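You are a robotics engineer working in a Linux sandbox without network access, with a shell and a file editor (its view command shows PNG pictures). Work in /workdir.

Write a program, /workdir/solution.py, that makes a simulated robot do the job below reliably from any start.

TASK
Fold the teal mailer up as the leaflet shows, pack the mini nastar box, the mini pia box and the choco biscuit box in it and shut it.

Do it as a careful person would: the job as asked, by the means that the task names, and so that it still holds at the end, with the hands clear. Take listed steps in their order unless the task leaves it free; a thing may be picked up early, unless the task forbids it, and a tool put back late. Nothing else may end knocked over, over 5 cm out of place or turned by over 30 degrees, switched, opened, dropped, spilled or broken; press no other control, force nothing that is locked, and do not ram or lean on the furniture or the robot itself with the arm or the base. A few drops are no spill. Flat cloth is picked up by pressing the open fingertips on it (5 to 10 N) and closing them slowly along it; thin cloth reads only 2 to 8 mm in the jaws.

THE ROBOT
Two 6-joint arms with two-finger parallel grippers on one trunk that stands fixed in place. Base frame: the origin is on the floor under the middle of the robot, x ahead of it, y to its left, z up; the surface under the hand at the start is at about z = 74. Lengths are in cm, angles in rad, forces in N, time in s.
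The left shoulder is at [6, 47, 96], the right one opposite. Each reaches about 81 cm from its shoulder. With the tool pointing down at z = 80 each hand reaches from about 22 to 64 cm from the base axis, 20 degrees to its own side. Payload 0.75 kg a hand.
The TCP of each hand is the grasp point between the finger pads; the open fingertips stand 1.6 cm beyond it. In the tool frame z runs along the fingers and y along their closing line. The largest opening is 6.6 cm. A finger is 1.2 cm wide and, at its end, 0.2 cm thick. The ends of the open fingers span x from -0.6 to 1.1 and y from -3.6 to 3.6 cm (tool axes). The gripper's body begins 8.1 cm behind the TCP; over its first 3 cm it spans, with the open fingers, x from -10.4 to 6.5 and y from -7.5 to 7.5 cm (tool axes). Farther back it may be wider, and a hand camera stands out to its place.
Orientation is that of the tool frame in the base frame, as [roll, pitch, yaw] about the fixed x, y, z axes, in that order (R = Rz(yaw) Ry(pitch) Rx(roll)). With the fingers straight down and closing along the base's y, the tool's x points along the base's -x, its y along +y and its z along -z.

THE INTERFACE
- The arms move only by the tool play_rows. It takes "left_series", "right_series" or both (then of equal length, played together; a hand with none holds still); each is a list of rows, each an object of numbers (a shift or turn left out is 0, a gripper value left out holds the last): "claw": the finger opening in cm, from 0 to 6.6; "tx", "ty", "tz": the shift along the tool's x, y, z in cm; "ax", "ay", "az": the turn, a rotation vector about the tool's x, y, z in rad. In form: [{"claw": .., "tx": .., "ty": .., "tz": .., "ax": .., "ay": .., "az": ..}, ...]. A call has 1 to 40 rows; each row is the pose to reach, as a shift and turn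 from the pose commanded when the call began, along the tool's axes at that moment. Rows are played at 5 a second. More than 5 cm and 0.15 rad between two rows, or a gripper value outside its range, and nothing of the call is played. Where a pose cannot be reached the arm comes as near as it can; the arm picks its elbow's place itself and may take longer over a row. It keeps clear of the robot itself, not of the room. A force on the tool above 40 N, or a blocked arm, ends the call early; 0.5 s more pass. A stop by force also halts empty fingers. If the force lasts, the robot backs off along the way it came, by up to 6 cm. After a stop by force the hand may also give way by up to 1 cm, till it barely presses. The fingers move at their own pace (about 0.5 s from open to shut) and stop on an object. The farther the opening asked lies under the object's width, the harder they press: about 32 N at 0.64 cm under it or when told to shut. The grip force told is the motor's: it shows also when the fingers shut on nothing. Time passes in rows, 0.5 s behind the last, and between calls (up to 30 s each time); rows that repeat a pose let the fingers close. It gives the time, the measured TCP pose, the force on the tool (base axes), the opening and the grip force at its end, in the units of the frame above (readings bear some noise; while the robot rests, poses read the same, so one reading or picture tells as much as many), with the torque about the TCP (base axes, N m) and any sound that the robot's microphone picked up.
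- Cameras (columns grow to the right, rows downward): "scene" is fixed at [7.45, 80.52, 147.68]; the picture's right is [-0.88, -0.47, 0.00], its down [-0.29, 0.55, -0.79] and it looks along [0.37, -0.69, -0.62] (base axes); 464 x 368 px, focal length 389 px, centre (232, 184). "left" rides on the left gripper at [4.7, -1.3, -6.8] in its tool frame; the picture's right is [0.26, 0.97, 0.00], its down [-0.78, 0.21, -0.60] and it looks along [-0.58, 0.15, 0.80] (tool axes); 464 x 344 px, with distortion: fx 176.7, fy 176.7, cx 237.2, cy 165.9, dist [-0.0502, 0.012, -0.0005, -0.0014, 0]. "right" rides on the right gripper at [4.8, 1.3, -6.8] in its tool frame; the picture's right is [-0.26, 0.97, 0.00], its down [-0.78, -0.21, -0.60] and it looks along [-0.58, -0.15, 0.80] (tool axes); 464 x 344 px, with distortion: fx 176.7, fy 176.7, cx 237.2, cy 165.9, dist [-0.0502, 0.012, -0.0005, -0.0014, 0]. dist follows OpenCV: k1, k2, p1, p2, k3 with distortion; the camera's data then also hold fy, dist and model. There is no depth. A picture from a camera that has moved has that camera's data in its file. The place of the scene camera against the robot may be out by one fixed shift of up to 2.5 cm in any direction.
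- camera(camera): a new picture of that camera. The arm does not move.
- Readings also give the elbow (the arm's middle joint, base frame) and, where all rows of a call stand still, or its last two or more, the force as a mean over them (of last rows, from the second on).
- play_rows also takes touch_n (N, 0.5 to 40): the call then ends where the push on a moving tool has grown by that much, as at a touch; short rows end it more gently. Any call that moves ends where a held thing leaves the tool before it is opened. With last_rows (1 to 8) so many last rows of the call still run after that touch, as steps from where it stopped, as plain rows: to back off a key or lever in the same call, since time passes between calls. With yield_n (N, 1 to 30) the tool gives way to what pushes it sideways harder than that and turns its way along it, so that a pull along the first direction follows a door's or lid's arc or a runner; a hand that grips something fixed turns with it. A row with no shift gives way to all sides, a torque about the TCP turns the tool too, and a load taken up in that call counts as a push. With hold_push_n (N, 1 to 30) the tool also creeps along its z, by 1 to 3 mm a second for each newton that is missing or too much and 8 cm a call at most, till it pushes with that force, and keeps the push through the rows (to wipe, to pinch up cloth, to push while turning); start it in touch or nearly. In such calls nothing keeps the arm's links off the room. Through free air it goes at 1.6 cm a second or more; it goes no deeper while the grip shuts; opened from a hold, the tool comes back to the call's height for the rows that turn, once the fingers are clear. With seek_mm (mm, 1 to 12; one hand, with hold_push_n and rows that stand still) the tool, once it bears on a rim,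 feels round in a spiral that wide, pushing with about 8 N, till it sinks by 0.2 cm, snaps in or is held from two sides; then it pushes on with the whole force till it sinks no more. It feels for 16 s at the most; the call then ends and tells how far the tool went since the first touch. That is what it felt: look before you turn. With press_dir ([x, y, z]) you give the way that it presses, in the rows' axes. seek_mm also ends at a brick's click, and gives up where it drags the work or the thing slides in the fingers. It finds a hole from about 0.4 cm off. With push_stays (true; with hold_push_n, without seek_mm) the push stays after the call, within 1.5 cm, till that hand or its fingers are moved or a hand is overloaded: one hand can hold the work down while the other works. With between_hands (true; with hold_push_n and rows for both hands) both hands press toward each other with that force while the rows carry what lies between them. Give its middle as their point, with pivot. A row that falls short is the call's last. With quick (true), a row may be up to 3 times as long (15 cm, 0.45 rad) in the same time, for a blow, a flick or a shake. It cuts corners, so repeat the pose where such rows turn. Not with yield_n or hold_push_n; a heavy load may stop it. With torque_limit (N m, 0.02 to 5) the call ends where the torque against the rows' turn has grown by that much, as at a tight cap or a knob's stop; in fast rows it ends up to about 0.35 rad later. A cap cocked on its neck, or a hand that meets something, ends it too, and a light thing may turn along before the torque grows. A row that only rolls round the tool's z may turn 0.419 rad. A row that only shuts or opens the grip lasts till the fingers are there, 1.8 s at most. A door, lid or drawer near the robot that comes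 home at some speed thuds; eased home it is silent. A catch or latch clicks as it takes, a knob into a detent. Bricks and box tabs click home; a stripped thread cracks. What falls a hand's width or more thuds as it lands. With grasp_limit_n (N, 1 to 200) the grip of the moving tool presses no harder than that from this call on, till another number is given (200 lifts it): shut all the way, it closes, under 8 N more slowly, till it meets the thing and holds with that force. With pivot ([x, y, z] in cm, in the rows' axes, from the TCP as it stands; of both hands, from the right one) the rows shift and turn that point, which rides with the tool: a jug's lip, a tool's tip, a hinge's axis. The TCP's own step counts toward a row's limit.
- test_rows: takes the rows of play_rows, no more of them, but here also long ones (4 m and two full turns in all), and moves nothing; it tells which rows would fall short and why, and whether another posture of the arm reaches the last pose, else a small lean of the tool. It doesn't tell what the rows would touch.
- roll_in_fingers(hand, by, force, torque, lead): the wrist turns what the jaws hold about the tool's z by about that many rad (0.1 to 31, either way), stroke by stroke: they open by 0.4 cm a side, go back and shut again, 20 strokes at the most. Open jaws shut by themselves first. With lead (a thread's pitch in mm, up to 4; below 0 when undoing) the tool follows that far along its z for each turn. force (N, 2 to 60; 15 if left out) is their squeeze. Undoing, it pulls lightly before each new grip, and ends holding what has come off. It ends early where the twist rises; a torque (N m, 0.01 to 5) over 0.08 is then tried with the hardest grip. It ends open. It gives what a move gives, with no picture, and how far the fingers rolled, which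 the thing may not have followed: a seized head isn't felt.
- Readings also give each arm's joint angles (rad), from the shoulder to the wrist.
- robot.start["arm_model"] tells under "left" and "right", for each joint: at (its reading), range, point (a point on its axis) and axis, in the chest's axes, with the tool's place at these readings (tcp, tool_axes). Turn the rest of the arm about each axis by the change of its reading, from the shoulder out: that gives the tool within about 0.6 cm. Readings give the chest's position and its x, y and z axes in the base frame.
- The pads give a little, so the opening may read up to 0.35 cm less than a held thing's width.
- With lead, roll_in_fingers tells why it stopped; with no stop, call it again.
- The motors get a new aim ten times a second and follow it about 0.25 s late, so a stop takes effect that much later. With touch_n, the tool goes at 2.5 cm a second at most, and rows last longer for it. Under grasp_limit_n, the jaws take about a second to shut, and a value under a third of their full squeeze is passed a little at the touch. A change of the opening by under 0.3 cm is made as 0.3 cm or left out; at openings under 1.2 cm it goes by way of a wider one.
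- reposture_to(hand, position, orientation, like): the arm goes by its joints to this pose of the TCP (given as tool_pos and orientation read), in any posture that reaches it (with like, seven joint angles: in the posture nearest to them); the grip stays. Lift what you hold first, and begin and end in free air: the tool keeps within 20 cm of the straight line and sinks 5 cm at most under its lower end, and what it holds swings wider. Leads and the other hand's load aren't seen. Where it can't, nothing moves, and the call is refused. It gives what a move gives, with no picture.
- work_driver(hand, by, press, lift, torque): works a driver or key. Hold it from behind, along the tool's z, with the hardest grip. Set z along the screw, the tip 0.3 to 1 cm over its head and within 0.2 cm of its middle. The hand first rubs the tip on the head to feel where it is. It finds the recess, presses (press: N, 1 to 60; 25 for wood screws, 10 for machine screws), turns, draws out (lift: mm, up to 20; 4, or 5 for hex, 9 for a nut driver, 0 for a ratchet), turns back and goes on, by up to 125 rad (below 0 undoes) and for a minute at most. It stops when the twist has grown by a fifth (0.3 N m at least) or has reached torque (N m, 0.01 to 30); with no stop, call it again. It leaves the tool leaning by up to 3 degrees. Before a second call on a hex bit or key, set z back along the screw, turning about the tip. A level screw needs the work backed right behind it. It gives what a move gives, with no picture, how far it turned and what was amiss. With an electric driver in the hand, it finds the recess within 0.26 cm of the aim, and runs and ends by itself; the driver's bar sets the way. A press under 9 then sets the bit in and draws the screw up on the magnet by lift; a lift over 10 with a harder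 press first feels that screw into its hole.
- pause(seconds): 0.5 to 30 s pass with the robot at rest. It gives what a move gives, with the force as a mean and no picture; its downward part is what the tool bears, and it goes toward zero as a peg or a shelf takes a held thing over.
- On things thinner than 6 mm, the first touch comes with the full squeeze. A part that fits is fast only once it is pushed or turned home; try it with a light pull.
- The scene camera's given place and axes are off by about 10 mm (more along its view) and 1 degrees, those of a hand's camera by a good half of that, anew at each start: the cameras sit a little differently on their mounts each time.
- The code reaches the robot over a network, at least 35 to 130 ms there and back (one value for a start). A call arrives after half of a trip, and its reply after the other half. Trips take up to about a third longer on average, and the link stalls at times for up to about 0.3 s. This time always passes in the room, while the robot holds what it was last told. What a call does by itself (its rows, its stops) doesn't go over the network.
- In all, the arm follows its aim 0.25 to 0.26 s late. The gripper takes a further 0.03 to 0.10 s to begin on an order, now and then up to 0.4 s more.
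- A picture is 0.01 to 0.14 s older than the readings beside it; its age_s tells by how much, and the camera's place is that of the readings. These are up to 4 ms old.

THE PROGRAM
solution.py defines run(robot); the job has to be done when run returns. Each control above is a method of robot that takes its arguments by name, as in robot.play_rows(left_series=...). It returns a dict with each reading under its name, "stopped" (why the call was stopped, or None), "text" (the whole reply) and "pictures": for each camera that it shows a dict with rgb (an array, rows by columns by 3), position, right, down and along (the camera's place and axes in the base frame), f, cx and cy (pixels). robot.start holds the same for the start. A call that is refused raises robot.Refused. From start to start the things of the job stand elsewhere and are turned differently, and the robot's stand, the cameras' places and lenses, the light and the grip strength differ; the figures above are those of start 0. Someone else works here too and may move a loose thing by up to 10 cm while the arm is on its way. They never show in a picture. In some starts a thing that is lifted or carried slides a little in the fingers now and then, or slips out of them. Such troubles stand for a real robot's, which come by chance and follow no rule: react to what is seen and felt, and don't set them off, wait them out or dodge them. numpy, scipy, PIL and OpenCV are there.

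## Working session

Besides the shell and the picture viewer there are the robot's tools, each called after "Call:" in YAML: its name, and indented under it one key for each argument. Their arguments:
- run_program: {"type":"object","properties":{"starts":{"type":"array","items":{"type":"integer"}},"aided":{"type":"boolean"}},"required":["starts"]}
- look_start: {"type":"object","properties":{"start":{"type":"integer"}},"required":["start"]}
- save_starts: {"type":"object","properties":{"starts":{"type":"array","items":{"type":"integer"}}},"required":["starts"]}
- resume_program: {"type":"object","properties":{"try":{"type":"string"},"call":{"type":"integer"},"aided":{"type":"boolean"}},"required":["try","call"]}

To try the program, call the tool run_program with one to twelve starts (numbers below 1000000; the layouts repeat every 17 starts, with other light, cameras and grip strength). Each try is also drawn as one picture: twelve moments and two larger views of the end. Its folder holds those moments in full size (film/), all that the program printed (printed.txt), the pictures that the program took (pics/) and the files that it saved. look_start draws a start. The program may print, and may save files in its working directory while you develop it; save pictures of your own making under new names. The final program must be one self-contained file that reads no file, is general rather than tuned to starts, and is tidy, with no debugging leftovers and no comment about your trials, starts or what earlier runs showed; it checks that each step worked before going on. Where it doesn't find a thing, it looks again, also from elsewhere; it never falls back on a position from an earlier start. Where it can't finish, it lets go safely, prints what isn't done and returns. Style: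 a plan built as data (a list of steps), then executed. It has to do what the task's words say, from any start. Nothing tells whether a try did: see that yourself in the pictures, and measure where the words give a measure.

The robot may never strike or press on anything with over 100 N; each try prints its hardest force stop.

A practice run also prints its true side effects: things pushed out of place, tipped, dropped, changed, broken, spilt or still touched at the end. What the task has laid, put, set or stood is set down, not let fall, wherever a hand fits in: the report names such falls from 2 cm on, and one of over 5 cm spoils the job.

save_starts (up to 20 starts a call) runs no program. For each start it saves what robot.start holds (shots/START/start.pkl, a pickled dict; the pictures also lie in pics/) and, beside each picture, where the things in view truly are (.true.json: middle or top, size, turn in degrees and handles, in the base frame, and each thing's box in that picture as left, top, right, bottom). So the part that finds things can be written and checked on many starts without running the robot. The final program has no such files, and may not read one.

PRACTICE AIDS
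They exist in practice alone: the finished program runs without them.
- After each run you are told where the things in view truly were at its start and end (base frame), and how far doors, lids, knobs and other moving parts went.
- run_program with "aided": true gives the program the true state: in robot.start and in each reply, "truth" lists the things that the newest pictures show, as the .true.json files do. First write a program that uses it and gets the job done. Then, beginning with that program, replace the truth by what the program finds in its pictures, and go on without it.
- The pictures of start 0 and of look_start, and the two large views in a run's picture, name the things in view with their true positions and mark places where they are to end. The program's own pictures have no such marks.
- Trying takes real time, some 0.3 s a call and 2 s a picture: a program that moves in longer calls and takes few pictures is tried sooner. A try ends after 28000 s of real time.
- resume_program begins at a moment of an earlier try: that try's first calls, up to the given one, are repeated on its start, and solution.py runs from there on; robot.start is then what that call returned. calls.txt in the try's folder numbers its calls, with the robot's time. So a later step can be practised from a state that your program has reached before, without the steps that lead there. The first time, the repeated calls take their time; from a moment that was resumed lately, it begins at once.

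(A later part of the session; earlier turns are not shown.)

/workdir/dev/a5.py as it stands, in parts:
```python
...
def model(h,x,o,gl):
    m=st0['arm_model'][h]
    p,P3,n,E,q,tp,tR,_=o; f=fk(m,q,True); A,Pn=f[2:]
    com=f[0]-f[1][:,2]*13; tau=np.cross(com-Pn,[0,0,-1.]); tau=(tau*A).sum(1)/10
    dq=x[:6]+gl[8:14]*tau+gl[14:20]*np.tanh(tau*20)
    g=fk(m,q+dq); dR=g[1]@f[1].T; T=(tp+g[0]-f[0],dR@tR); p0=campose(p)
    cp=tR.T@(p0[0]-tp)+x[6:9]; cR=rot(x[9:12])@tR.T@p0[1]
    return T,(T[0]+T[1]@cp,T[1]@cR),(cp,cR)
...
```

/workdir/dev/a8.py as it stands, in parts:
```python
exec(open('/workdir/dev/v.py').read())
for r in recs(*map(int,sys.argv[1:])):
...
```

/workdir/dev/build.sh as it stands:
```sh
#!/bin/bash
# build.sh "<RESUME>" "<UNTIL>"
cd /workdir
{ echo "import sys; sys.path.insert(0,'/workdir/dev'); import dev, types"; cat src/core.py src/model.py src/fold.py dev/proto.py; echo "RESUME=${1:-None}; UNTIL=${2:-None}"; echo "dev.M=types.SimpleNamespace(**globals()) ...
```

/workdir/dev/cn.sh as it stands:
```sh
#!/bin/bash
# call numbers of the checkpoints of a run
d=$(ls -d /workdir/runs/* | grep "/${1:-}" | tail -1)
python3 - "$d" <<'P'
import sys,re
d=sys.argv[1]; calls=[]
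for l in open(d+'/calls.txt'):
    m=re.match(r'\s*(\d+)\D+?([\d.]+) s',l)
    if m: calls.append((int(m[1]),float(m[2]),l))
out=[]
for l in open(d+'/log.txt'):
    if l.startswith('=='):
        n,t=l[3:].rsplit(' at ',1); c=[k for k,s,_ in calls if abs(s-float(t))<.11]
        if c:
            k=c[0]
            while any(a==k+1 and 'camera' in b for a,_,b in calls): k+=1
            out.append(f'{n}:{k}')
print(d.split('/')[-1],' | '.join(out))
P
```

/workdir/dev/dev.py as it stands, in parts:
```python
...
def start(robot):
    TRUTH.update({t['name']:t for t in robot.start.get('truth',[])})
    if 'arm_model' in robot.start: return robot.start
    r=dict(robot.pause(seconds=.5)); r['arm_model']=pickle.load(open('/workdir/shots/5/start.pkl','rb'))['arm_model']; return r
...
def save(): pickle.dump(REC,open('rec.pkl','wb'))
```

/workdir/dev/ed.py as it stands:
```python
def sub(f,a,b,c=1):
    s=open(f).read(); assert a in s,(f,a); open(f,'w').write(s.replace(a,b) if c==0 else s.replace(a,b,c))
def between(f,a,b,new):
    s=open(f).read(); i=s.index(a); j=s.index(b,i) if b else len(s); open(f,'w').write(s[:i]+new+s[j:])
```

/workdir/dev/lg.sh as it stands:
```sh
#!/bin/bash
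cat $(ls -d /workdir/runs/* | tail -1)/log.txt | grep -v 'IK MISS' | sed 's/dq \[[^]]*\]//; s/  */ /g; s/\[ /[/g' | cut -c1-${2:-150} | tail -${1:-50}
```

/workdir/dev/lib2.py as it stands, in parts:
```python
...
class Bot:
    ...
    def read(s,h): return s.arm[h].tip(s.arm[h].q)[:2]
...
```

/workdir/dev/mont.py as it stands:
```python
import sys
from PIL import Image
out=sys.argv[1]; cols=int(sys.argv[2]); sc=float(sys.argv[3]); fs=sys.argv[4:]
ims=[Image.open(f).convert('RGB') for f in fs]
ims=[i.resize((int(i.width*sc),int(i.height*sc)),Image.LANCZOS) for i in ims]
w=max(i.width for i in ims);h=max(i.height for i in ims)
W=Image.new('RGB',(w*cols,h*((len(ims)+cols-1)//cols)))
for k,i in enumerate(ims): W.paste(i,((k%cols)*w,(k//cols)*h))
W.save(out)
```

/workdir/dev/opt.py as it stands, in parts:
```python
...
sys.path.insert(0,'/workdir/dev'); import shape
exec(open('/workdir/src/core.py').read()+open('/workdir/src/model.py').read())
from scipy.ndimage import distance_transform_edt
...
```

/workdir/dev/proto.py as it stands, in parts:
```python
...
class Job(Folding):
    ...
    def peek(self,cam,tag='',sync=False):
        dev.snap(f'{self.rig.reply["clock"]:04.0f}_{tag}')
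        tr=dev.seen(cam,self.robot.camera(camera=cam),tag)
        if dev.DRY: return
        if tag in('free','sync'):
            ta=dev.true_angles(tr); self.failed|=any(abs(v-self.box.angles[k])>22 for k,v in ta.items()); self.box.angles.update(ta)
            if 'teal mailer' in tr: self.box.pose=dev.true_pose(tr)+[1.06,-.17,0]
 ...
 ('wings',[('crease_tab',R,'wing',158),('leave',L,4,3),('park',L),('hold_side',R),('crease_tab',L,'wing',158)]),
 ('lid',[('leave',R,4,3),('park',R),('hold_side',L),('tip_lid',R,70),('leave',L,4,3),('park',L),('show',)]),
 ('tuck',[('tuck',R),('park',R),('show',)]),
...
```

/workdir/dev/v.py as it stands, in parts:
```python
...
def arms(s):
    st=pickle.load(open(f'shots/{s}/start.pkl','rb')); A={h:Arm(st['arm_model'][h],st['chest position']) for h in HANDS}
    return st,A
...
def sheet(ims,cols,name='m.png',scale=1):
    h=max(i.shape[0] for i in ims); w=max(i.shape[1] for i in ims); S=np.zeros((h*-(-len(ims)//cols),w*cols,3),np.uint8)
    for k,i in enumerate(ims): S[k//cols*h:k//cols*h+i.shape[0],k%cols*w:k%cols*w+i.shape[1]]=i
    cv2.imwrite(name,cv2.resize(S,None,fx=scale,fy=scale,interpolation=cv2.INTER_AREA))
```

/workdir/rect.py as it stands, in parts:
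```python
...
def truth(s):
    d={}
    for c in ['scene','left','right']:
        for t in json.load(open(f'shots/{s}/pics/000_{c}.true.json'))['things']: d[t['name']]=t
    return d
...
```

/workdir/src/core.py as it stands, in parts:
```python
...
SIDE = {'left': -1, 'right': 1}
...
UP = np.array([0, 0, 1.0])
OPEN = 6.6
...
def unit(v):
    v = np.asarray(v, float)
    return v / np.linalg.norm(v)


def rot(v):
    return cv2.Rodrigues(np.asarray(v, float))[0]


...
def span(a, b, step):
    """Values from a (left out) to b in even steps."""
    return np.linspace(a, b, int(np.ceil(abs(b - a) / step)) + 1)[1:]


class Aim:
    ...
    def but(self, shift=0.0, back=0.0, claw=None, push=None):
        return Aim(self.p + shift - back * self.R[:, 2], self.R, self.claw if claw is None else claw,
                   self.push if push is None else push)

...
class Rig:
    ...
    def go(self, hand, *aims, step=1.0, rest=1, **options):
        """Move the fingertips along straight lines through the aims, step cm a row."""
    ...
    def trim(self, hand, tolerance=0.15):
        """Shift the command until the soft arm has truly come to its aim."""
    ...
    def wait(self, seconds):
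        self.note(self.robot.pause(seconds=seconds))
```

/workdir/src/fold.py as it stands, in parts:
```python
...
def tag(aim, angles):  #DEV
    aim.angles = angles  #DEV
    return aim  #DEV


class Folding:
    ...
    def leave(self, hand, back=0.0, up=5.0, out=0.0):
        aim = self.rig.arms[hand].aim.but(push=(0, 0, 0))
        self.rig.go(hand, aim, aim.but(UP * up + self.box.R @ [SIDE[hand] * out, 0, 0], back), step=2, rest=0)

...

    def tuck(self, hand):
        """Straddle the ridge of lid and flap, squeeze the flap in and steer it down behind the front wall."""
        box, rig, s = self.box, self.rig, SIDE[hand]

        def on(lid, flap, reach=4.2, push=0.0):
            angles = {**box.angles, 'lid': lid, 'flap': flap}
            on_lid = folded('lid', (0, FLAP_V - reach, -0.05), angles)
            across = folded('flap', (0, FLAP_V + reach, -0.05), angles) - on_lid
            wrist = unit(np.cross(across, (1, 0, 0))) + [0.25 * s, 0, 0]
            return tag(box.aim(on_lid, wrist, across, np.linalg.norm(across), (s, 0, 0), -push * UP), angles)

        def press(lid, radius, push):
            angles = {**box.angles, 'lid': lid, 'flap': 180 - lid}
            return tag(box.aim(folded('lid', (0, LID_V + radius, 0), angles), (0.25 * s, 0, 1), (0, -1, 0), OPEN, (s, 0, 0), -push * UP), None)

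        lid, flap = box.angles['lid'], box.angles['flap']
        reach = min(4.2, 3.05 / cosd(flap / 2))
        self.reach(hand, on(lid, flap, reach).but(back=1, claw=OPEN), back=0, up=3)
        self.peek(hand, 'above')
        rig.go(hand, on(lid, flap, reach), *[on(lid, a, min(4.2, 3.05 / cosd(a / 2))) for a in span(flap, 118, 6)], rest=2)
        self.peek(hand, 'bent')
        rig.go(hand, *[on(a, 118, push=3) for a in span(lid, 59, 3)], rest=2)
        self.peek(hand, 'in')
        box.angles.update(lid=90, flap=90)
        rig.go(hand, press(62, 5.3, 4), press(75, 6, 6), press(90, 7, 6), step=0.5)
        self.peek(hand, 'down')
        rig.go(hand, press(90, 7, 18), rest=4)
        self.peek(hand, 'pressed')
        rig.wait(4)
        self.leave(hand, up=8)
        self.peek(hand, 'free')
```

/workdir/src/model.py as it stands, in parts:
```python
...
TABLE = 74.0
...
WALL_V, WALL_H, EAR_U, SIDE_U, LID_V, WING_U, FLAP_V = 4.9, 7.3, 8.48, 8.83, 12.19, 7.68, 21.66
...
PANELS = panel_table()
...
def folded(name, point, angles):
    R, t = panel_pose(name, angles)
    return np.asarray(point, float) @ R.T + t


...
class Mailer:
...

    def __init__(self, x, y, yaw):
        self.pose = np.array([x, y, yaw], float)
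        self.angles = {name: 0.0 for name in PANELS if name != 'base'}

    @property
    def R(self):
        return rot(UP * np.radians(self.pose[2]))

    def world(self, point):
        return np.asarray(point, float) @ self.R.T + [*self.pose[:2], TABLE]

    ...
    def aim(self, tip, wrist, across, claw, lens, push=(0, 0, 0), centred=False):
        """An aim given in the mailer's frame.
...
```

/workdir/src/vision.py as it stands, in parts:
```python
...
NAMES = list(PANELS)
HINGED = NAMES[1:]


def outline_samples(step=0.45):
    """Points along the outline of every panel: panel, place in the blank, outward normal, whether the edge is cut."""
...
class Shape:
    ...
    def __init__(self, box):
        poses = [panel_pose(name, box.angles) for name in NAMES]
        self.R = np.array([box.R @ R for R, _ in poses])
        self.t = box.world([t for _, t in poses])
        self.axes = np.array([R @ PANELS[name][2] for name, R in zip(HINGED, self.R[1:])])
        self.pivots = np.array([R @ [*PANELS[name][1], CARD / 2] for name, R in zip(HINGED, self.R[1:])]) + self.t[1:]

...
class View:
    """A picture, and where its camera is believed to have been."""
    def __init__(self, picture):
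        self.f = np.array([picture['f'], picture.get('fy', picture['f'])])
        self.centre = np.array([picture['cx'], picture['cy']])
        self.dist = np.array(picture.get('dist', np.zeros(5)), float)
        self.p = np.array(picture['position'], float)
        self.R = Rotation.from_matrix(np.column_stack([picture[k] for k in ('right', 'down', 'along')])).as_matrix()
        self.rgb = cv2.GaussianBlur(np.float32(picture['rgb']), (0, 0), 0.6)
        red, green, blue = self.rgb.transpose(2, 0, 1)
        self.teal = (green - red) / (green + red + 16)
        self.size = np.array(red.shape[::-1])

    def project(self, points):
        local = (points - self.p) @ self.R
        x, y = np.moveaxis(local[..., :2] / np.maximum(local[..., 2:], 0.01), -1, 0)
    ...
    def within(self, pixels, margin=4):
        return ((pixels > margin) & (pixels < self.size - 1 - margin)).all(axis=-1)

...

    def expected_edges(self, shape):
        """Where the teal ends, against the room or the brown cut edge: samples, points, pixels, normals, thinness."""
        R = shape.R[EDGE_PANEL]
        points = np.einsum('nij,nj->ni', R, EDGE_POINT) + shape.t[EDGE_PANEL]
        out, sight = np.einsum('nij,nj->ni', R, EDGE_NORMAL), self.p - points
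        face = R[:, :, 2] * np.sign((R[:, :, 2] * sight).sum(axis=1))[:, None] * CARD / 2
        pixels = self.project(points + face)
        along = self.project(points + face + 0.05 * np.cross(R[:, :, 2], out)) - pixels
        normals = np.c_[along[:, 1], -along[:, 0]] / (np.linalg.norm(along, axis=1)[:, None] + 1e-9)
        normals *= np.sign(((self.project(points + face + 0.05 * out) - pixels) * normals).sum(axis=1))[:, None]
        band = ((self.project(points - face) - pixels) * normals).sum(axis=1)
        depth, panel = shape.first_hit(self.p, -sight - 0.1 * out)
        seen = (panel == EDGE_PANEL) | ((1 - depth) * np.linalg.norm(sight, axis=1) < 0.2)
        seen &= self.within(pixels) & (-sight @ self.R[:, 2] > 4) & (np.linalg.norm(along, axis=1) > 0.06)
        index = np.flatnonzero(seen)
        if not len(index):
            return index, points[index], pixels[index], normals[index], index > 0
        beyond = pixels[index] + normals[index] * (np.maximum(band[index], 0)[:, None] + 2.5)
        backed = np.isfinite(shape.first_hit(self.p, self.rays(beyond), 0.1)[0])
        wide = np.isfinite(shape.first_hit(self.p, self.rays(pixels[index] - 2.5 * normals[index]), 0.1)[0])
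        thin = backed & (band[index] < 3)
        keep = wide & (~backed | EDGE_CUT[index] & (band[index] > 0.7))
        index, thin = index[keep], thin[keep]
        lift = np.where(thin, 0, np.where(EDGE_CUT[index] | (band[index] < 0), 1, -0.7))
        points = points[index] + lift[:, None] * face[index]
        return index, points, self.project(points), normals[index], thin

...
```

View /workdir/m.png

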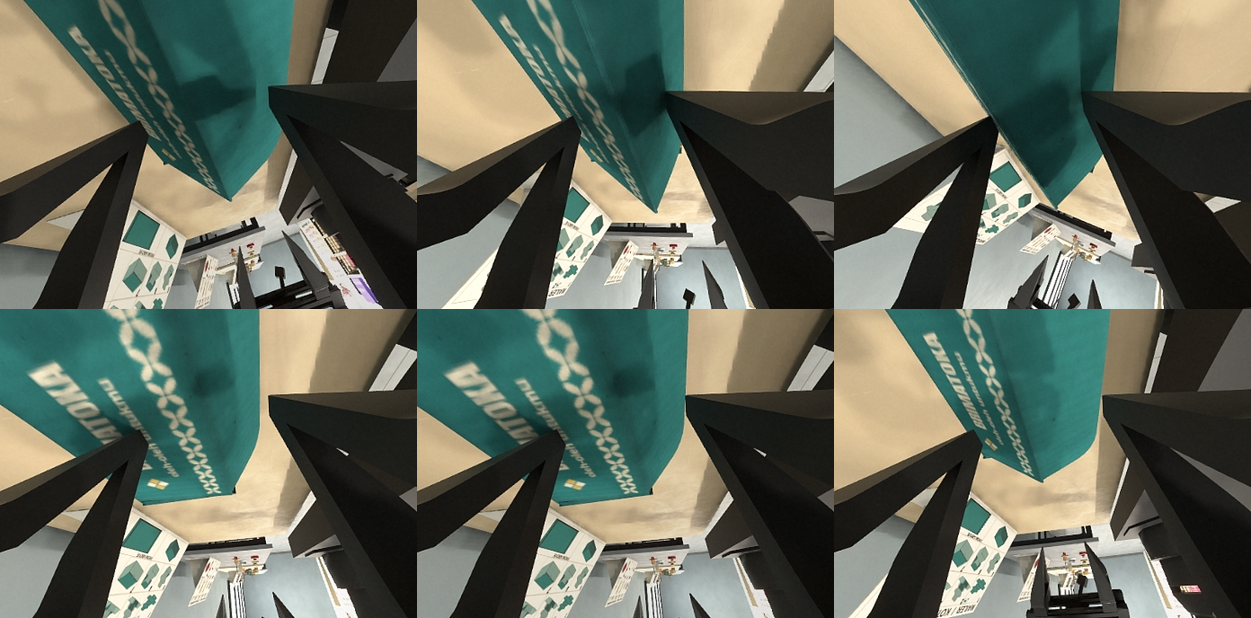

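```bash
cd /workdir; python3 - <<'E'
exec(open('/workdir/dev/ed.py').read())
between('src/fold.py',"    def tuck(self",None,'''    def tuck(self, hand):
        """Straddle the ridge of lid and flap, squeeze the flap in and steer it down behind the front wall."""
        box, rig, s = self.box, self.rig, SIDE[hand]
        reach = 3.6

        def on(lid, flap, push=0.0):
            angles = {**box.angles, 'lid': lid, 'flap': flap}
            on_lid = folded('lid', (0, FLAP_V - reach, -0.05), angles)
            across = folded('flap', (0, FLAP_V + reach, -0.05), angles) - on_lid
            wrist = unit(np.cross(across, (1, 0, 0))) + [0.3 * s, 0, 0]
            return tag(box.aim(on_lid, wrist, across, np.linalg.norm(across), (s, 0, 0), -push * UP), angles)

        def press(lid, push):
            tip = folded('lid', (0, FLAP_V - reach, -0.05), {**box.angles, 'lid': lid})
            return tag(box.aim(tip, (0.3 * s, np.interp(lid, [55, 90], [-0.35, -0.15]), 1), (0, -1, 0), 6, (s, 0, 0), -push * UP), None)

        lid, flap = box.angles['lid'], box.angles['flap']
        self.reach(hand, on(lid, flap).but(back=1, claw=OPEN), up=3)
        rig.go(hand, on(lid, flap).but(claw=OPEN))
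        rig.trim(hand)
        self.peek(hand, 'above')
        rig.go(hand, *[on(lid, a) for a in span(flap, 126, 6)], rest=3)
        self.peek(hand, 'bent')
        rig.go(hand, *[on(a, 126, push=2) for a in span(lid, 54, 3)], rest=2)
        self.peek(hand, 'in')
        box.angles.update(lid=90, flap=90)
        rig.go(hand, on(56, 116, 3), on(59, 104, 3), press(63, 4), press(75, 5), press(90, 6), step=0.5)
        self.peek(hand, 'down')
        rig.go(hand, press(90, 18), rest=4)
        self.peek(hand, 'pressed')
        rig.wait(4)
        self.leave(hand, up=8)
        self.peek(hand, 'free')
''')
sub('dev/proto.py',"('tip_lid',R,70)","('tip_lid',R,58)")
E
dev/build.sh "('044_start5','lid')" None; PARKED=1 python3 dev/dry.py | tail -6 | cut -c1-150
```

```text
- show
- tuck right
   CLOSE r [-0.1 -4.   7.2] 12 fing-lid:0.7@10
- park right
- show
 dry time 73.69999999999999
```

Call:
resume_program:
  try: "044_start5"
  call: 380
  aided: true

```text
start 5: the program ran to its end; ended at 895 s after 38 calls; force stops 0; side effects: none; picture: runs/045_start5/film.png
truly, at the start (base frame, cm): teal mailer middle [34.9, 5.8, 74.1], turned -82.0 degrees; mini nastar box middle [22.4, 25.3, 74.8], turned 104.0 degrees; teal mailer inside top [35.2, 5.9, 74.3], turned -82.0 degrees; mini pia box middle [34.4, -26.7, 74.8], turned 109.0 degrees; choco biscuit box middle [61.8, -10.9, 74.8], turned -160.0 degrees; teal mailer left back ear middle [41.6, 17.5, 74.1], turned to 0.0 degrees (shut 90.0, open 0.0); teal mailer left outer wall middle [33.1, 18.2, 74.1], turned to -0.0 degrees (shut 90.0, open 0.0); teal mailer left wall top middle [32.5, 22.1, 74.1], turned to 0.0 degrees (shut 90.0, open 0.0); teal mailer back wall middle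 [43.3, 7.0, 74.1], turned to -0.0 degrees (shut 90.0, open 0.0); teal mailer left inner wall middle [32.0, 26.0, 74.1], turned to 0.0 degrees (shut 90.0, open 0.0); teal mailer left lid wing middle [50.0, 18.4, 74.1], turned to 0.0 degrees (shut 90.0, open 0.0); teal mailer left front ear middle [25.0, 15.1, 74.1], turned to -0.0 degrees (shut 90.0, open 0.0); teal mailer right wall top middle [37.2, -10.5, 74.1], turned to 0.0 degrees (shut 90.0, open 0.0); teal mailer right inner wall middle [37.8, -14.4, 74.1], turned to 0.0 degrees (shut 90.0, open 0.0); teal mailer right outer wall middle [36.6, -6.6, 74.1], turned to -0.0 degrees (shut 90.0, open 0.0); teal mailer right front ear middle [28.1, -5.9, 74.1], turned to -0.0 degrees (shut 90.0, open 0.0)
truly, at the end (base frame, cm): mini pia box middle [36.5, -0.3, 78.3], turned 91.0 degrees; teal mailer right wall top middle [36.9, -8.8, 81.4], turned to 94.6 degrees (shut 90.0, open 0.0); teal mailer left wall top middle [36.5, 8.2, 81.4], turned to 94.7 degrees (shut 90.0, open 0.0); teal mailer right outer wall middle [36.9, -9.1, 77.8], turned to 89.7 degrees (shut 90.0, open 0.0); teal mailer left outer wall middle [36.5, 8.6, 77.8], turned to 89.7 degrees (shut 90.0, open 0.0); teal mailer right inner wall middle [36.9, -8.4, 77.8], turned to 84.8 degrees (shut 90.0, open 0.0); teal mailer right lid wing middle [37.2, -7.8, 78.6], turned to 94.4 degrees (shut 90.0, open 0.0); teal mailer left lid wing middle [36.8, 7.3, 78.6], turned to 91.8 degrees (shut 90.0, open 0.0); teal mailer left inner wall middle [36.5, 7.8, 77.8], turned to 84.7 degrees (shut 90.0, open 0.0); teal mailer lid middle [36.7, -0.3, 81.2], turned to 91.4 degrees (shut 90.0, open 0.0); teal mailer tuck flap middle [32.1, -0.4, 77.8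], turned to 88.3 degrees (shut 90.0, open 0.0); teal mailer front wall middle [31.8, -0.4, 77.8], turned to 89.3 degrees (shut 90.0, open 0.0); teal mailer back wall middle [41.5, -0.2, 77.8], turned to 91.0 degrees (shut 90.0, open 0.0); leaflet middle [65.6, 43.9, 87.3], turned -92.0 degrees
truly, parts that move: teal mailer left back ear turns from 90 (shut) to 0 (open) degrees: 0 at the start, 0 to 89.5 on the way, 89.4 at the end; teal mailer left outer wall turns from 90 (shut) to 0 (open) degrees: -0 at the start, -0 to 89.7 on the way, 89.7 at the end; teal mailer left wall top turns from 90 (shut) to 0 (open) degrees: 0 at the start, 0 to 95.1 on the way, 94.7 at the end; teal mailer back wall turns from 90 (shut) to 0 (open) degrees: -0 at the start, -0 to 91.1 on the way, 91 at the end; teal mailer left inner wall turns from 90 (shut) to 0 (open) degrees: 0 at the start, 0 to 95.2 on the way, 84.7 at the end; teal mailer left lid wing turns from 90 (shut) to 0 (open) degrees: 0 at the start, 0 to 160.4 on the way, 91.8 at the end; teal mailer left front ear turns from 90 (shut) to 0 (open) degrees: -0 at the start, -0 to -0 on the way, -0 at the end; teal mailer right wall top turns from 90 (shut) to 0 (open) degrees: 0 at the start, 0 to 95.1 on the way, 94.6 at the end
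```

```bash
cd /workdir; cat > dev/sq.sh <<'E'
#!/bin/bash
sed -E 's/ (lbe|lfe|rbe|rfe|li|lo|lt|ri|ro|rt)=(8[4-9]|9[0-5])//g; s/ (back|front)=(8[89]|9[01])//g'
E
chmod +x dev/sq.sh; dev/lg.sh 28 150 | dev/sq.sh; dev/cn.sh
```

```text
863 l [-22.0 -3.0 16.0] e 0.62 -0.05 0.03 F 4 6 -2 w 6.61 
864 l [-22.0 -3.0 16.0] e -0.03 0.08 0.14 F 4 4 -1 w 6.61 
- show
 see s sync flap=80 lw=92 lid=24 rw=94 [36.7 -0.2 -87.1] 
== tuck at 864.2
- tuck right
868 r [0.3 0.2 17.9] e -0.08 -0.10 -0.17 F 12 -13 -3 w 6.61 
869 r [0.3 0.2 14.9] e -0.11 0.28 0.19 F -7 9 2 w 6.61 
870 r [-0.0 -0.2 14.0] e -0.13 0.08 -0.02 F -9 11 1 w 6.61 
871 r [0.1 -0.2 14.0] e -0.12 0.02 -0.41 F -13 16 0 w 6.61 
872 r [0.1 -0.2 14.4] e -0.07 -0.09 -0.48 F -7 8 -3 w 6.61 
873 r [0.1 -0.1 14.5] e -0.06 -0.14 -0.40 F 10 -12 -2 w 6.61 
 see r above flap=81 lw=92 lid=25 rw=94 [36.7 -0.2 -87.3] 
876 r [-0.0 0.6 12.9] e -0.24 -0.29 -0.09 F -10 8 1 w 3.65 
 see r bent flap=118 lw=92 lid=33 rw=94 [37.1 0.1 -88.7] 
879 r [0.0 -1.5 10.1] e 0.07 -0.11 -0.22 F -9 6 -0 w 3.64 
 see r in flap=119 lw=92 lid=58 rw=94 [37. -0.2 -88.7] 
882 r [-0.1 -4.1 7.1] e 0.35 0.18 -0.11 F 10 -6 11 w 6.01 
 see r down flap=88 lw=92 lid=92 rw=94 [36.6 -0.4 -88.6] 
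885 r [-0.1 -4.1 7.1] e 0.39 0.24 -0.14 F 10 -6 23 w 6.01 
 see r pressed flap=88 lw=92 lid=92 rw=94 [36.6 -0.4 -88.6] 
892 r [-0.1 -4.1 15.1] e 0.44 0.25 -0.59 F 1 0 -5 w 6.01 
 see r free flap=88 lw=92 lid=91 rw=94 [36.7 -0.3 -88.8] 
- park right
895 r [22.0 -3.0 16.0] e -0.02 -0.05 -0.01 F -3 6 -2 w 6.61 
- show
 see s sync flap=88 lw=92 lid=91 rw=94 
== end at 895.1
045_start5 lid:380 | tuck:398 | end:418
```

```bash
cd /workdir; d=runs/045_start5; cat $d/printed.txt | tail -3; grep -c . $d/calls.txt; tail -12 $d/calls.txt | cut -c1-120; python3 - <<'E'
from PIL import Image
im=Image.open('/workdir/runs/045_start5/film.png'); print(im.size); w,h=im.size; im.crop((0,int(h*.55),w,h)).save('/workdir/m.png')
E
```

```text
418
407 876.4 s camera
408 879.4 s play_rows
409 879.5 s camera
410 882.5 s play_rows
411 882.6 s camera
412 884.8 s play_rows
413 884.9 s camera
414 889.5 s pause
415 892.1 s play_rows
416 892.2 s camera
417 895.1 s play_rows
418 895.1 s camera
(1280, 1000)
```

View /workdir/m.png

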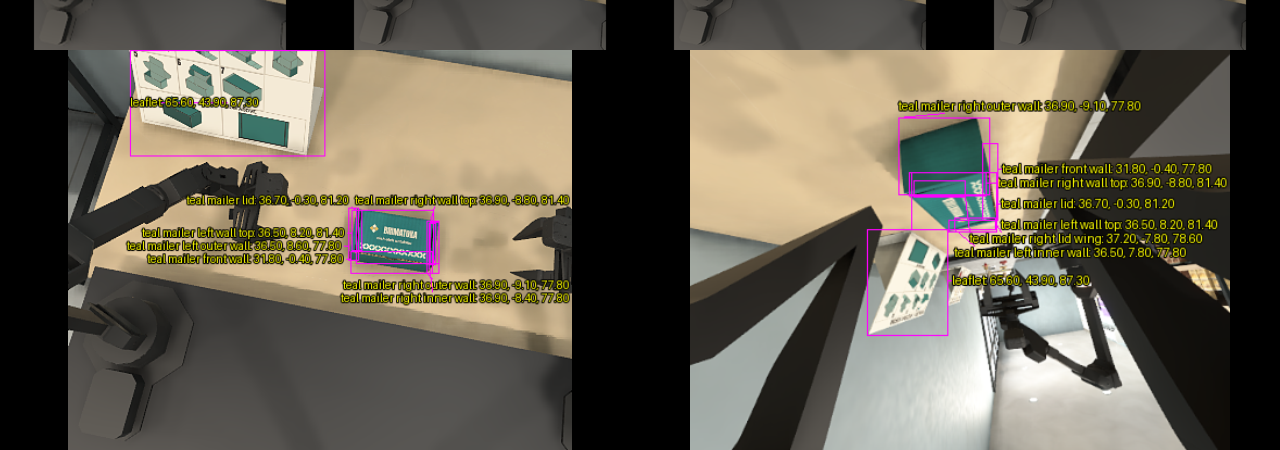

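```bash
cd /workdir; mkdir -p bak; cp -r src bak/src_045; cp dev/proto.py bak/proto_045.py; cat rect.py | head -30; python3 - <<'E'
import sys,glob,json,pickle; sys.path.insert(0,'/workdir'); import numpy as np
for s in range(17):
    T={}
    for f in glob.glob(f'shots/{s}/pics/*.true.json'):
        j=json.load(open(f)); j=j if isinstance(j,list) else j.get('things',j)
        for t in j: T[t['name']]=t
    st=pickle.load(open(f'shots/{s}/start.pkl','rb')); l=T.get('leaflet')
    print(s,'z',T['teal mailer']['centre'][2],T['teal mailer'].get('size'),'leaf',l and (l['centre'],l['size'],l['yaw']),'cam',np.round(st['pictures']['scene']['position']),'L',np.round(st['left_tool_pos']),'R',np.round(st['right_tool_pos']),[k for k in T if not k.startswith(('teal','mini','choco','leaf'))])
E
```

```text
import json,pickle,sys,cv2
import numpy as np
def project(p,P):
    d=P-np.asarray(p['position']); z=d@np.asarray(p['along']); x=d@np.asarray(p['right'])/z; y=d@np.asarray(p['down'])/z
    if 'dist' in p:
        k1,k2,p1,p2,k3=p['dist']; r=x*x+y*y; g=1+k1*r+k2*r*r+k3*r**3
        x,y=x*g+2*p1*x*y+p2*(r+2*x*x), y*g+p1*(r+2*y*y)+2*p2*x*y
    return np.stack([p['f']*x+p['cx'],p.get('fy',p['f'])*y+p['cy']],-1)
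def truth(s):
    d={}
    for c in ['scene','left','right']:
        for t in json.load(open(f'shots/{s}/pics/000_{c}.true.json'))['things']: d[t['name']]=t
    return d
if __name__=='__main__':
    out=[]
    for s in [5,4]:
        st=pickle.load(open(f'shots/{s}/start.pkl','rb')); m=truth(s)['teal mailer']
        c=np.array(m['centre']); a=np.radians(m['yaw'])
        R=np.array([[np.cos(a),-np.sin(a),0],[np.sin(a),np.cos(a),0],[0,0,1]])
        u,v=np.meshgrid(np.arange(-30,30,1/15),np.arange(34,-18,-1/15))
        P=np.stack([u,v,0*u+.15],-1)@R.T+c
        p=st['pictures']['scene']; q=project(p,P).astype(np.float32)
        out.append(cv2.remap(p['rgb'],q[...,0],q[...,1],cv2.INTER_CUBIC))
    cv2.imwrite('r.png',np.hstack(out)[...,::-1])
0 z 74.1 [17.6, 9.8, 0.3] leaf None cam [  7.  81. 148.] L [ 34.   9. 102.] R [ 44. -34. 101.] []
1 z 74.1 [17.6, 9.8, 0.3] leaf None cam [ -3.   9. 214.] L [29.  0. 94.] R [ 29. -39.  98.] []
2 z 74.1 [17.6, 9.8, 0.3] leaf None cam [  4.  17. 180.] L [ 32.  14. 103.] R [ 27. -10. 106.] []
3 z 74.1 [17.6, 9.8, 0.3] leaf None cam [ 12.  -2. 187.] L [ 28.   7. 106.] R [ 42. -30. 101.] []
4 z 74.1 [17.6, 9.8, 0.3] leaf None cam [ 14.   1. 171.] L [40. 11. 96.] R [ 37. -20. 100.] []
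5 z 74.1 [17.6, 9.8, 0.3] leaf None cam [  6.   9. 182.] L [38. 17. 97.] R [ 33. -12. 101.] []
6 z 74.1 [17.6, 9.8, 0.3] leaf None cam [-11. -52. 151.] L [ 33.  13. 104.] R [ 33. -13. 101.] []
7 z 74.1 [17.6, 9.8, 0.3] leaf None cam [ -4.  71. 138.] L [29. -2. 94.] R [ 37. -42. 107.] []
8 z 74.1 [17.6, 9.8, 0.3] leaf None cam [ 25.  78. 139.] L [29.  1. 94.] R [ 33. -32. 101.] []
9 z 74.1 [17.6, 9.8, 0.3] leaf None cam [ 21.  86. 142.] L [ 27.  11. 106.] R [ 32. -14. 102.] []
10 z 74.1 [17.6, 9.8, 0.3] leaf None cam [ 19.  20. 182.] L [29. -2. 94.] R [ 37. -37.  99.] []
11 z 74.1 [17.6, 9.8, 0.3] leaf None cam [ 10.  -7. 181.] L [35. -1. 98.] R [ 36. -38. 103.] []
12 z 74.1 [17.6, 9.8, 0.3] leaf None cam [ 23.   1. 180.] L [ 35.   6. 102.] R [ 38. -28.  99.] []
13 z 74.1 [17.6, 9.8, 0.3] leaf None cam [ 10. -12. 183.] L [29. -3. 94.] R [ 32. -36. 103.] []
14 z 74.1 [17.6, 9.8, 0.3] leaf None cam [ 25. -15. 179.] L [ 33.  13. 102.] R [ 37. -20. 103.] []
15 z 74.1 [17.6, 9.8, 0.3] leaf None cam [ 23.  26. 187.] L [34. 10. 97.] R [ 27. -11. 106.] []
16 z 74.1 [17.6, 9.8, 0.3] leaf None cam [  8.  22. 181.] L [ 34.  10. 102.] R [ 45. -28.  98.] []
```

```bash
cd /workdir; python3 dev/mont.py m.png 5 0.62 $(for s in $(seq 0 16); do ls shots/$s/pics/*scene.png; done)
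```

```text
(no output)
```

View /workdir/m.png

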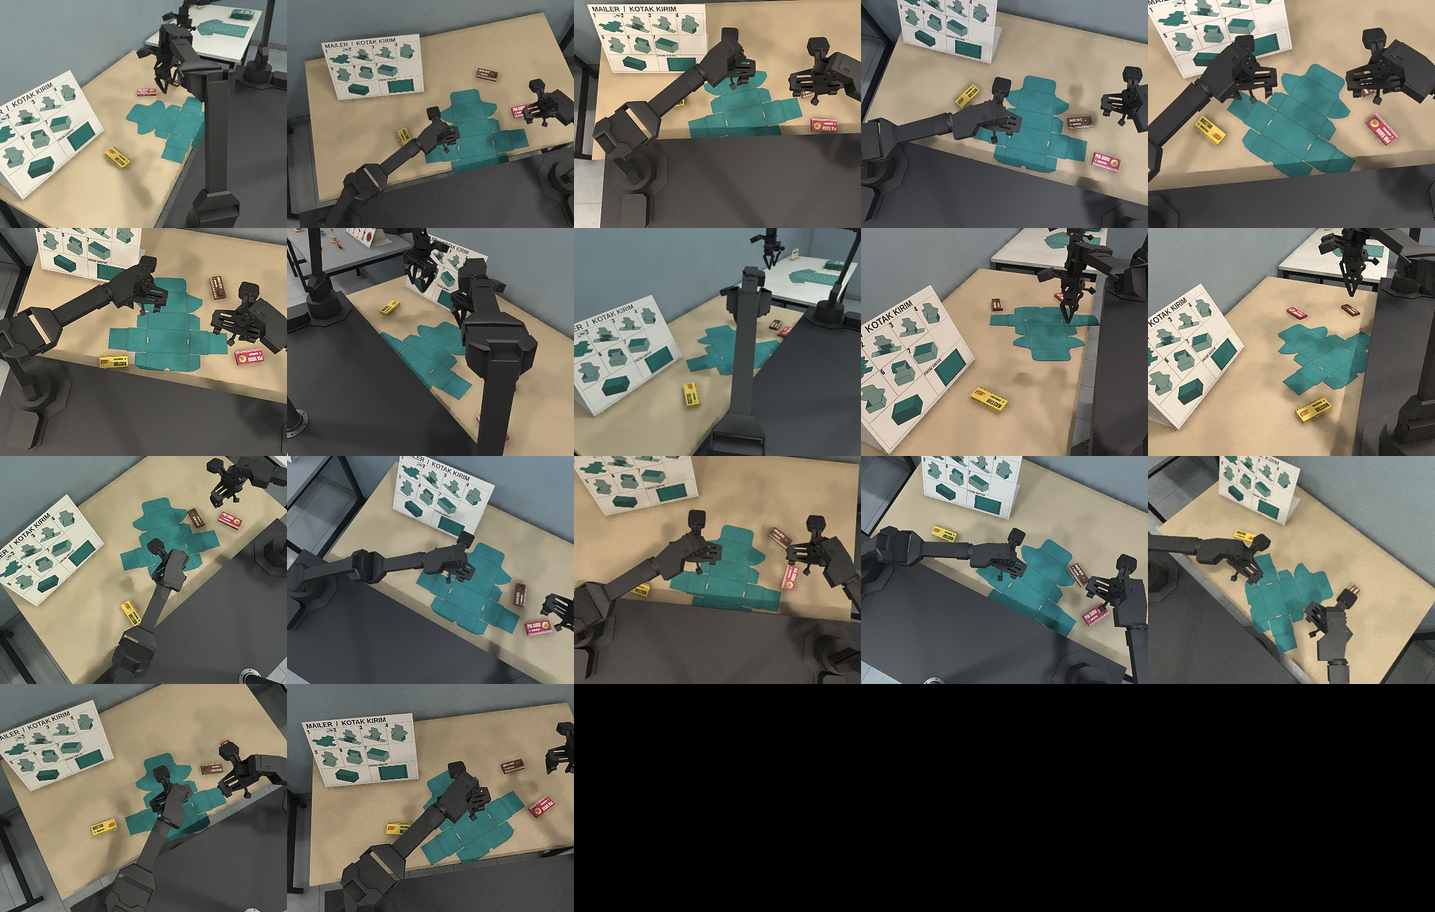

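```bash
cd /workdir; cat > /tmp/t.py <<'E'
exec(open('/workdir/dev/v.py').read())
ims=[]; S=2.4
for s in range(17):
    st,_=arms(s); pic=st['pictures']['scene']; v=View(pic)
    y,x=np.meshgrid(np.arange(72,-60,-1/S),np.arange(95,8,-1/S)); px=v.project(np.stack([x,y,0*x+74],-1)).astype(np.float32)
    im=cv2.remap(pic['rgb'],px[...,0],px[...,1],cv2.INTER_LINEAR)[...,::-1].copy()
    for X in (20,40,60,80): cv2.line(im,(0,int((95-X)*S)),(999,int((95-X)*S)),(0,0,255) if X==60 else (160,160,255),1)
    for Y in (-40,-20,0,20,40,60): cv2.line(im,(int((72-Y)*S),0),(int((72-Y)*S),999),(0,0,255) if Y==0 else (160,160,255),1)
    cv2.putText(im,str(s),(290,16),0,.55,(0,255,255),2); ims.append(im)
sheet(ims,4)
E
python3 /tmp/t.py
```

```text
(no output)
```

View /workdir/m.png

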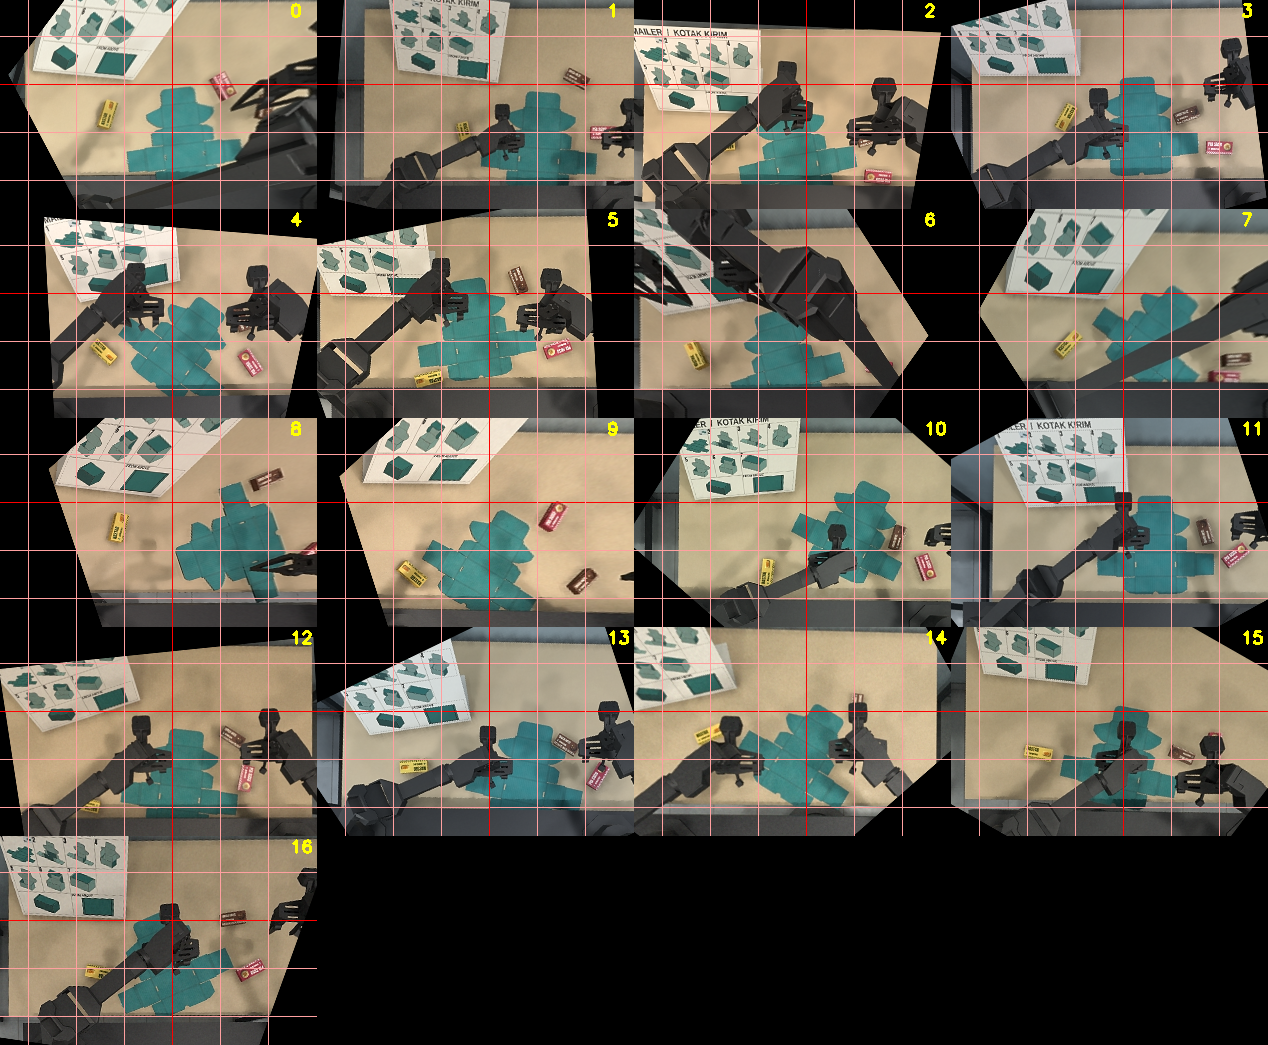

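```bash
cd /workdir; python3 - <<'E'
exec(open('/workdir/dev/ed.py').read())
sub('src/model.py',"""        self.pose = np.array([x, y, yaw], float)
""","""        self.pose = np.array([x, y, yaw], float)
        self.z = z
""")
sub('src/model.py',"def __init__(self, x, y, yaw):","def __init__(self, x, y, yaw, z=TABLE):")
sub('src/model.py',"[*self.pose[:2], TABLE]","[*self.pose[:2], self.z]",0)
sub('src/vision.py',"        self.size = np.array(red.shape[::-1])\n","""        self.size = np.array(red.shape[::-1])
        self.dark = self.rgb.max(axis=2) < 80
        self.card = np.float32(np.where(self.teal > 0.2, 1, np.where(self.dark, 0, -1)))
""")
sub('src/vision.py',"    def expected_edges(","""    def top_down(self, image, z):
        \"\"\"The image laid on the map of the table, at the height z; zero where the picture does not reach.\"\"\"
        points = np.dstack([MAP_X, MAP_Y, np.full(MAP_X.shape, z)])
        pixels = np.float32(self.project(points))
        seen = self.within(pixels, 1) & ((points - self.p) @ self.R[:, 2] > 3)
        return cv2.remap(np.float32(image), pixels[..., 0], pixels[..., 1], cv2.INTER_LINEAR) * seen

    def expected_edges(""")
sub('src/vision.py',"HINGED = NAMES[1:]\n","""HINGED = NAMES[1:]
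CELL = 0.5
MAP_X, MAP_Y = np.meshgrid(np.arange(8, 84, CELL), np.arange(-68, 68, CELL), indexing='ij')
""")
open('src/vision.py','a').write('''

def stencil(outlines, yaw, radius):
    """The outlines, turned by yaw, drawn round the middle of a square of map cells."""
    half = int(radius / CELL)
    image = np.zeros((2 * half + 1, 2 * half + 1), np.float32)
    for outline in outlines:
        cells = np.array(outline) @ rot(UP * np.radians(yaw))[:2, :2].T / CELL + half
        cv2.fillConvexPoly(image, np.int32(16 * cells[:, ::-1]), 1, shift=4)
    return image


def best_place(evidence, outlines, yaws, radius):
    """Where on the map the outlines cover the most evidence: that amount in square cm, x, y and yaw."""
    found = []
    for yaw in yaws:
        score = cv2.filter2D(evidence, -1, stencil(outlines, yaw, radius), borderType=cv2.BORDER_CONSTANT)
        found.append((score.max() * CELL ** 2, MAP_X.flat[score.argmax()], MAP_Y.flat[score.argmax()], yaw))
    return max(found)


BLANK = [outline for _, _, _, outline in PANELS.values()]
''')
E
cat > /tmp/t.py <<'E'
exec(open('/workdir/dev/v.py').read()); import rect
for s in range(17):
    st,_=arms(s); V={k:View(p) for k,p in st['pictures'].items()}; t=rect.truth(s)['teal mailer']; T=np.r_[t['centre'][:2],t['yaw']]; t0=time.time()
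    M={k:v.top_down(v.card,74.3) for k,v in V.items()}; out=[]
    for ev in (sum(M.values()),*M.values()):
        b=best_place(ev,BLANK,range(-180,180,6),30); out.append('%4.0f %4.1f %4.1f %3.0f'%(b[0],*(np.array(b[1:])-T)))
    print(s,' | '.join(out),list(M) if s==0 else '','%.1f'%(time.time()-t0))
E
python3 /tmp/t.py
```

```text
0 1723  0.3  1.2   0 |  848  0.3  1.2   0 |  267 -0.2  0.2   0 |  622  0.3  1.2   0 ['scene', 'right', 'left'] 0.6
1 1711 -0.9 -0.6  -2 |  864 -1.4 -1.6  -2 |  491  0.1  0.4  -2 |  423 -1.4 -0.6  -2  0.6
2 1982 -1.0 -1.7   1 |  724 -1.0 -2.2   1 |  628 -2.0 -0.2   1 |  774  1.5 -1.2   1  0.6
3 1554  0.4 -0.8   4 |  843  2.4 -0.8  -2 |  419  2.9  3.7  -8 |  724 -4.1 -0.3  -2  0.6
4 1982 -0.2 -1.1   1 |  998 -0.7 -2.1   1 |  511  0.3  0.9   1 |  611  1.3 -0.6   1  0.6
5 1740  1.1 -0.3   4 |  918  2.1 -0.3  -2 |  461 -3.9 -1.8   4 |  685 -0.9  1.2  -2  0.6
6 1882 -1.3  0.1   3 |  701 -1.3  0.6   3 |  567 -1.3  0.1   3 |  625 -1.3  0.1  -3  0.6
7 1706  0.7 -0.8  -1 |  697  1.2 -0.8  -1 |  523  2.7  1.7  -1 |  672 -1.3 -1.8  -1  0.6
8 1879  1.1 -2.9   0 | 1050  1.6 -5.4   0 |  848  0.6 -0.9   0 |  345 -0.4 -1.9   0  0.6
9 2181 -1.2 -1.7  -1 | 1056 -1.7 -2.7  -1 |  545 -1.7  0.8  -1 |  756 -1.2 -0.7  -1  0.6
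10 1392 -0.1 -0.6   2 |  648  0.9 -0.6   2 |  568 -2.1  1.4   2 |  478 -1.6 -3.6   2  0.6
11 1842 -0.3 -1.3  -1 |  910 -0.3 -0.8  -1 |  390 -0.8 -0.3  -1 |  641 -1.3 -2.8  -1  0.6
12 1582 -0.8  1.4   0 |  816 -1.8  2.4   0 |  340  1.2  1.4   0 |  562 -0.3 -0.1   0  0.6
13 1758  0.1  0.9  -2 |  849  0.6  1.4  -2 |  530  0.6  1.9  -2 |  483 -1.9 -0.6  -2  0.6
14 2092 -0.3  0.6   1 |  925 -0.3  2.1   1 |  610 -0.3  0.6   1 |  695 -0.3 -0.9   1  0.6
15 1748  0.9  0.9  -2 |  610  1.4  0.4  -2 |  836  0.9  2.9  -2 |  542 -2.1 -0.1   4  0.6
16 1726 -0.6 -1.9   1 |  689 -0.6 -2.4   1 |  276 -0.1 -0.9   1 |  903 -0.1  0.1  -5  0.6
```

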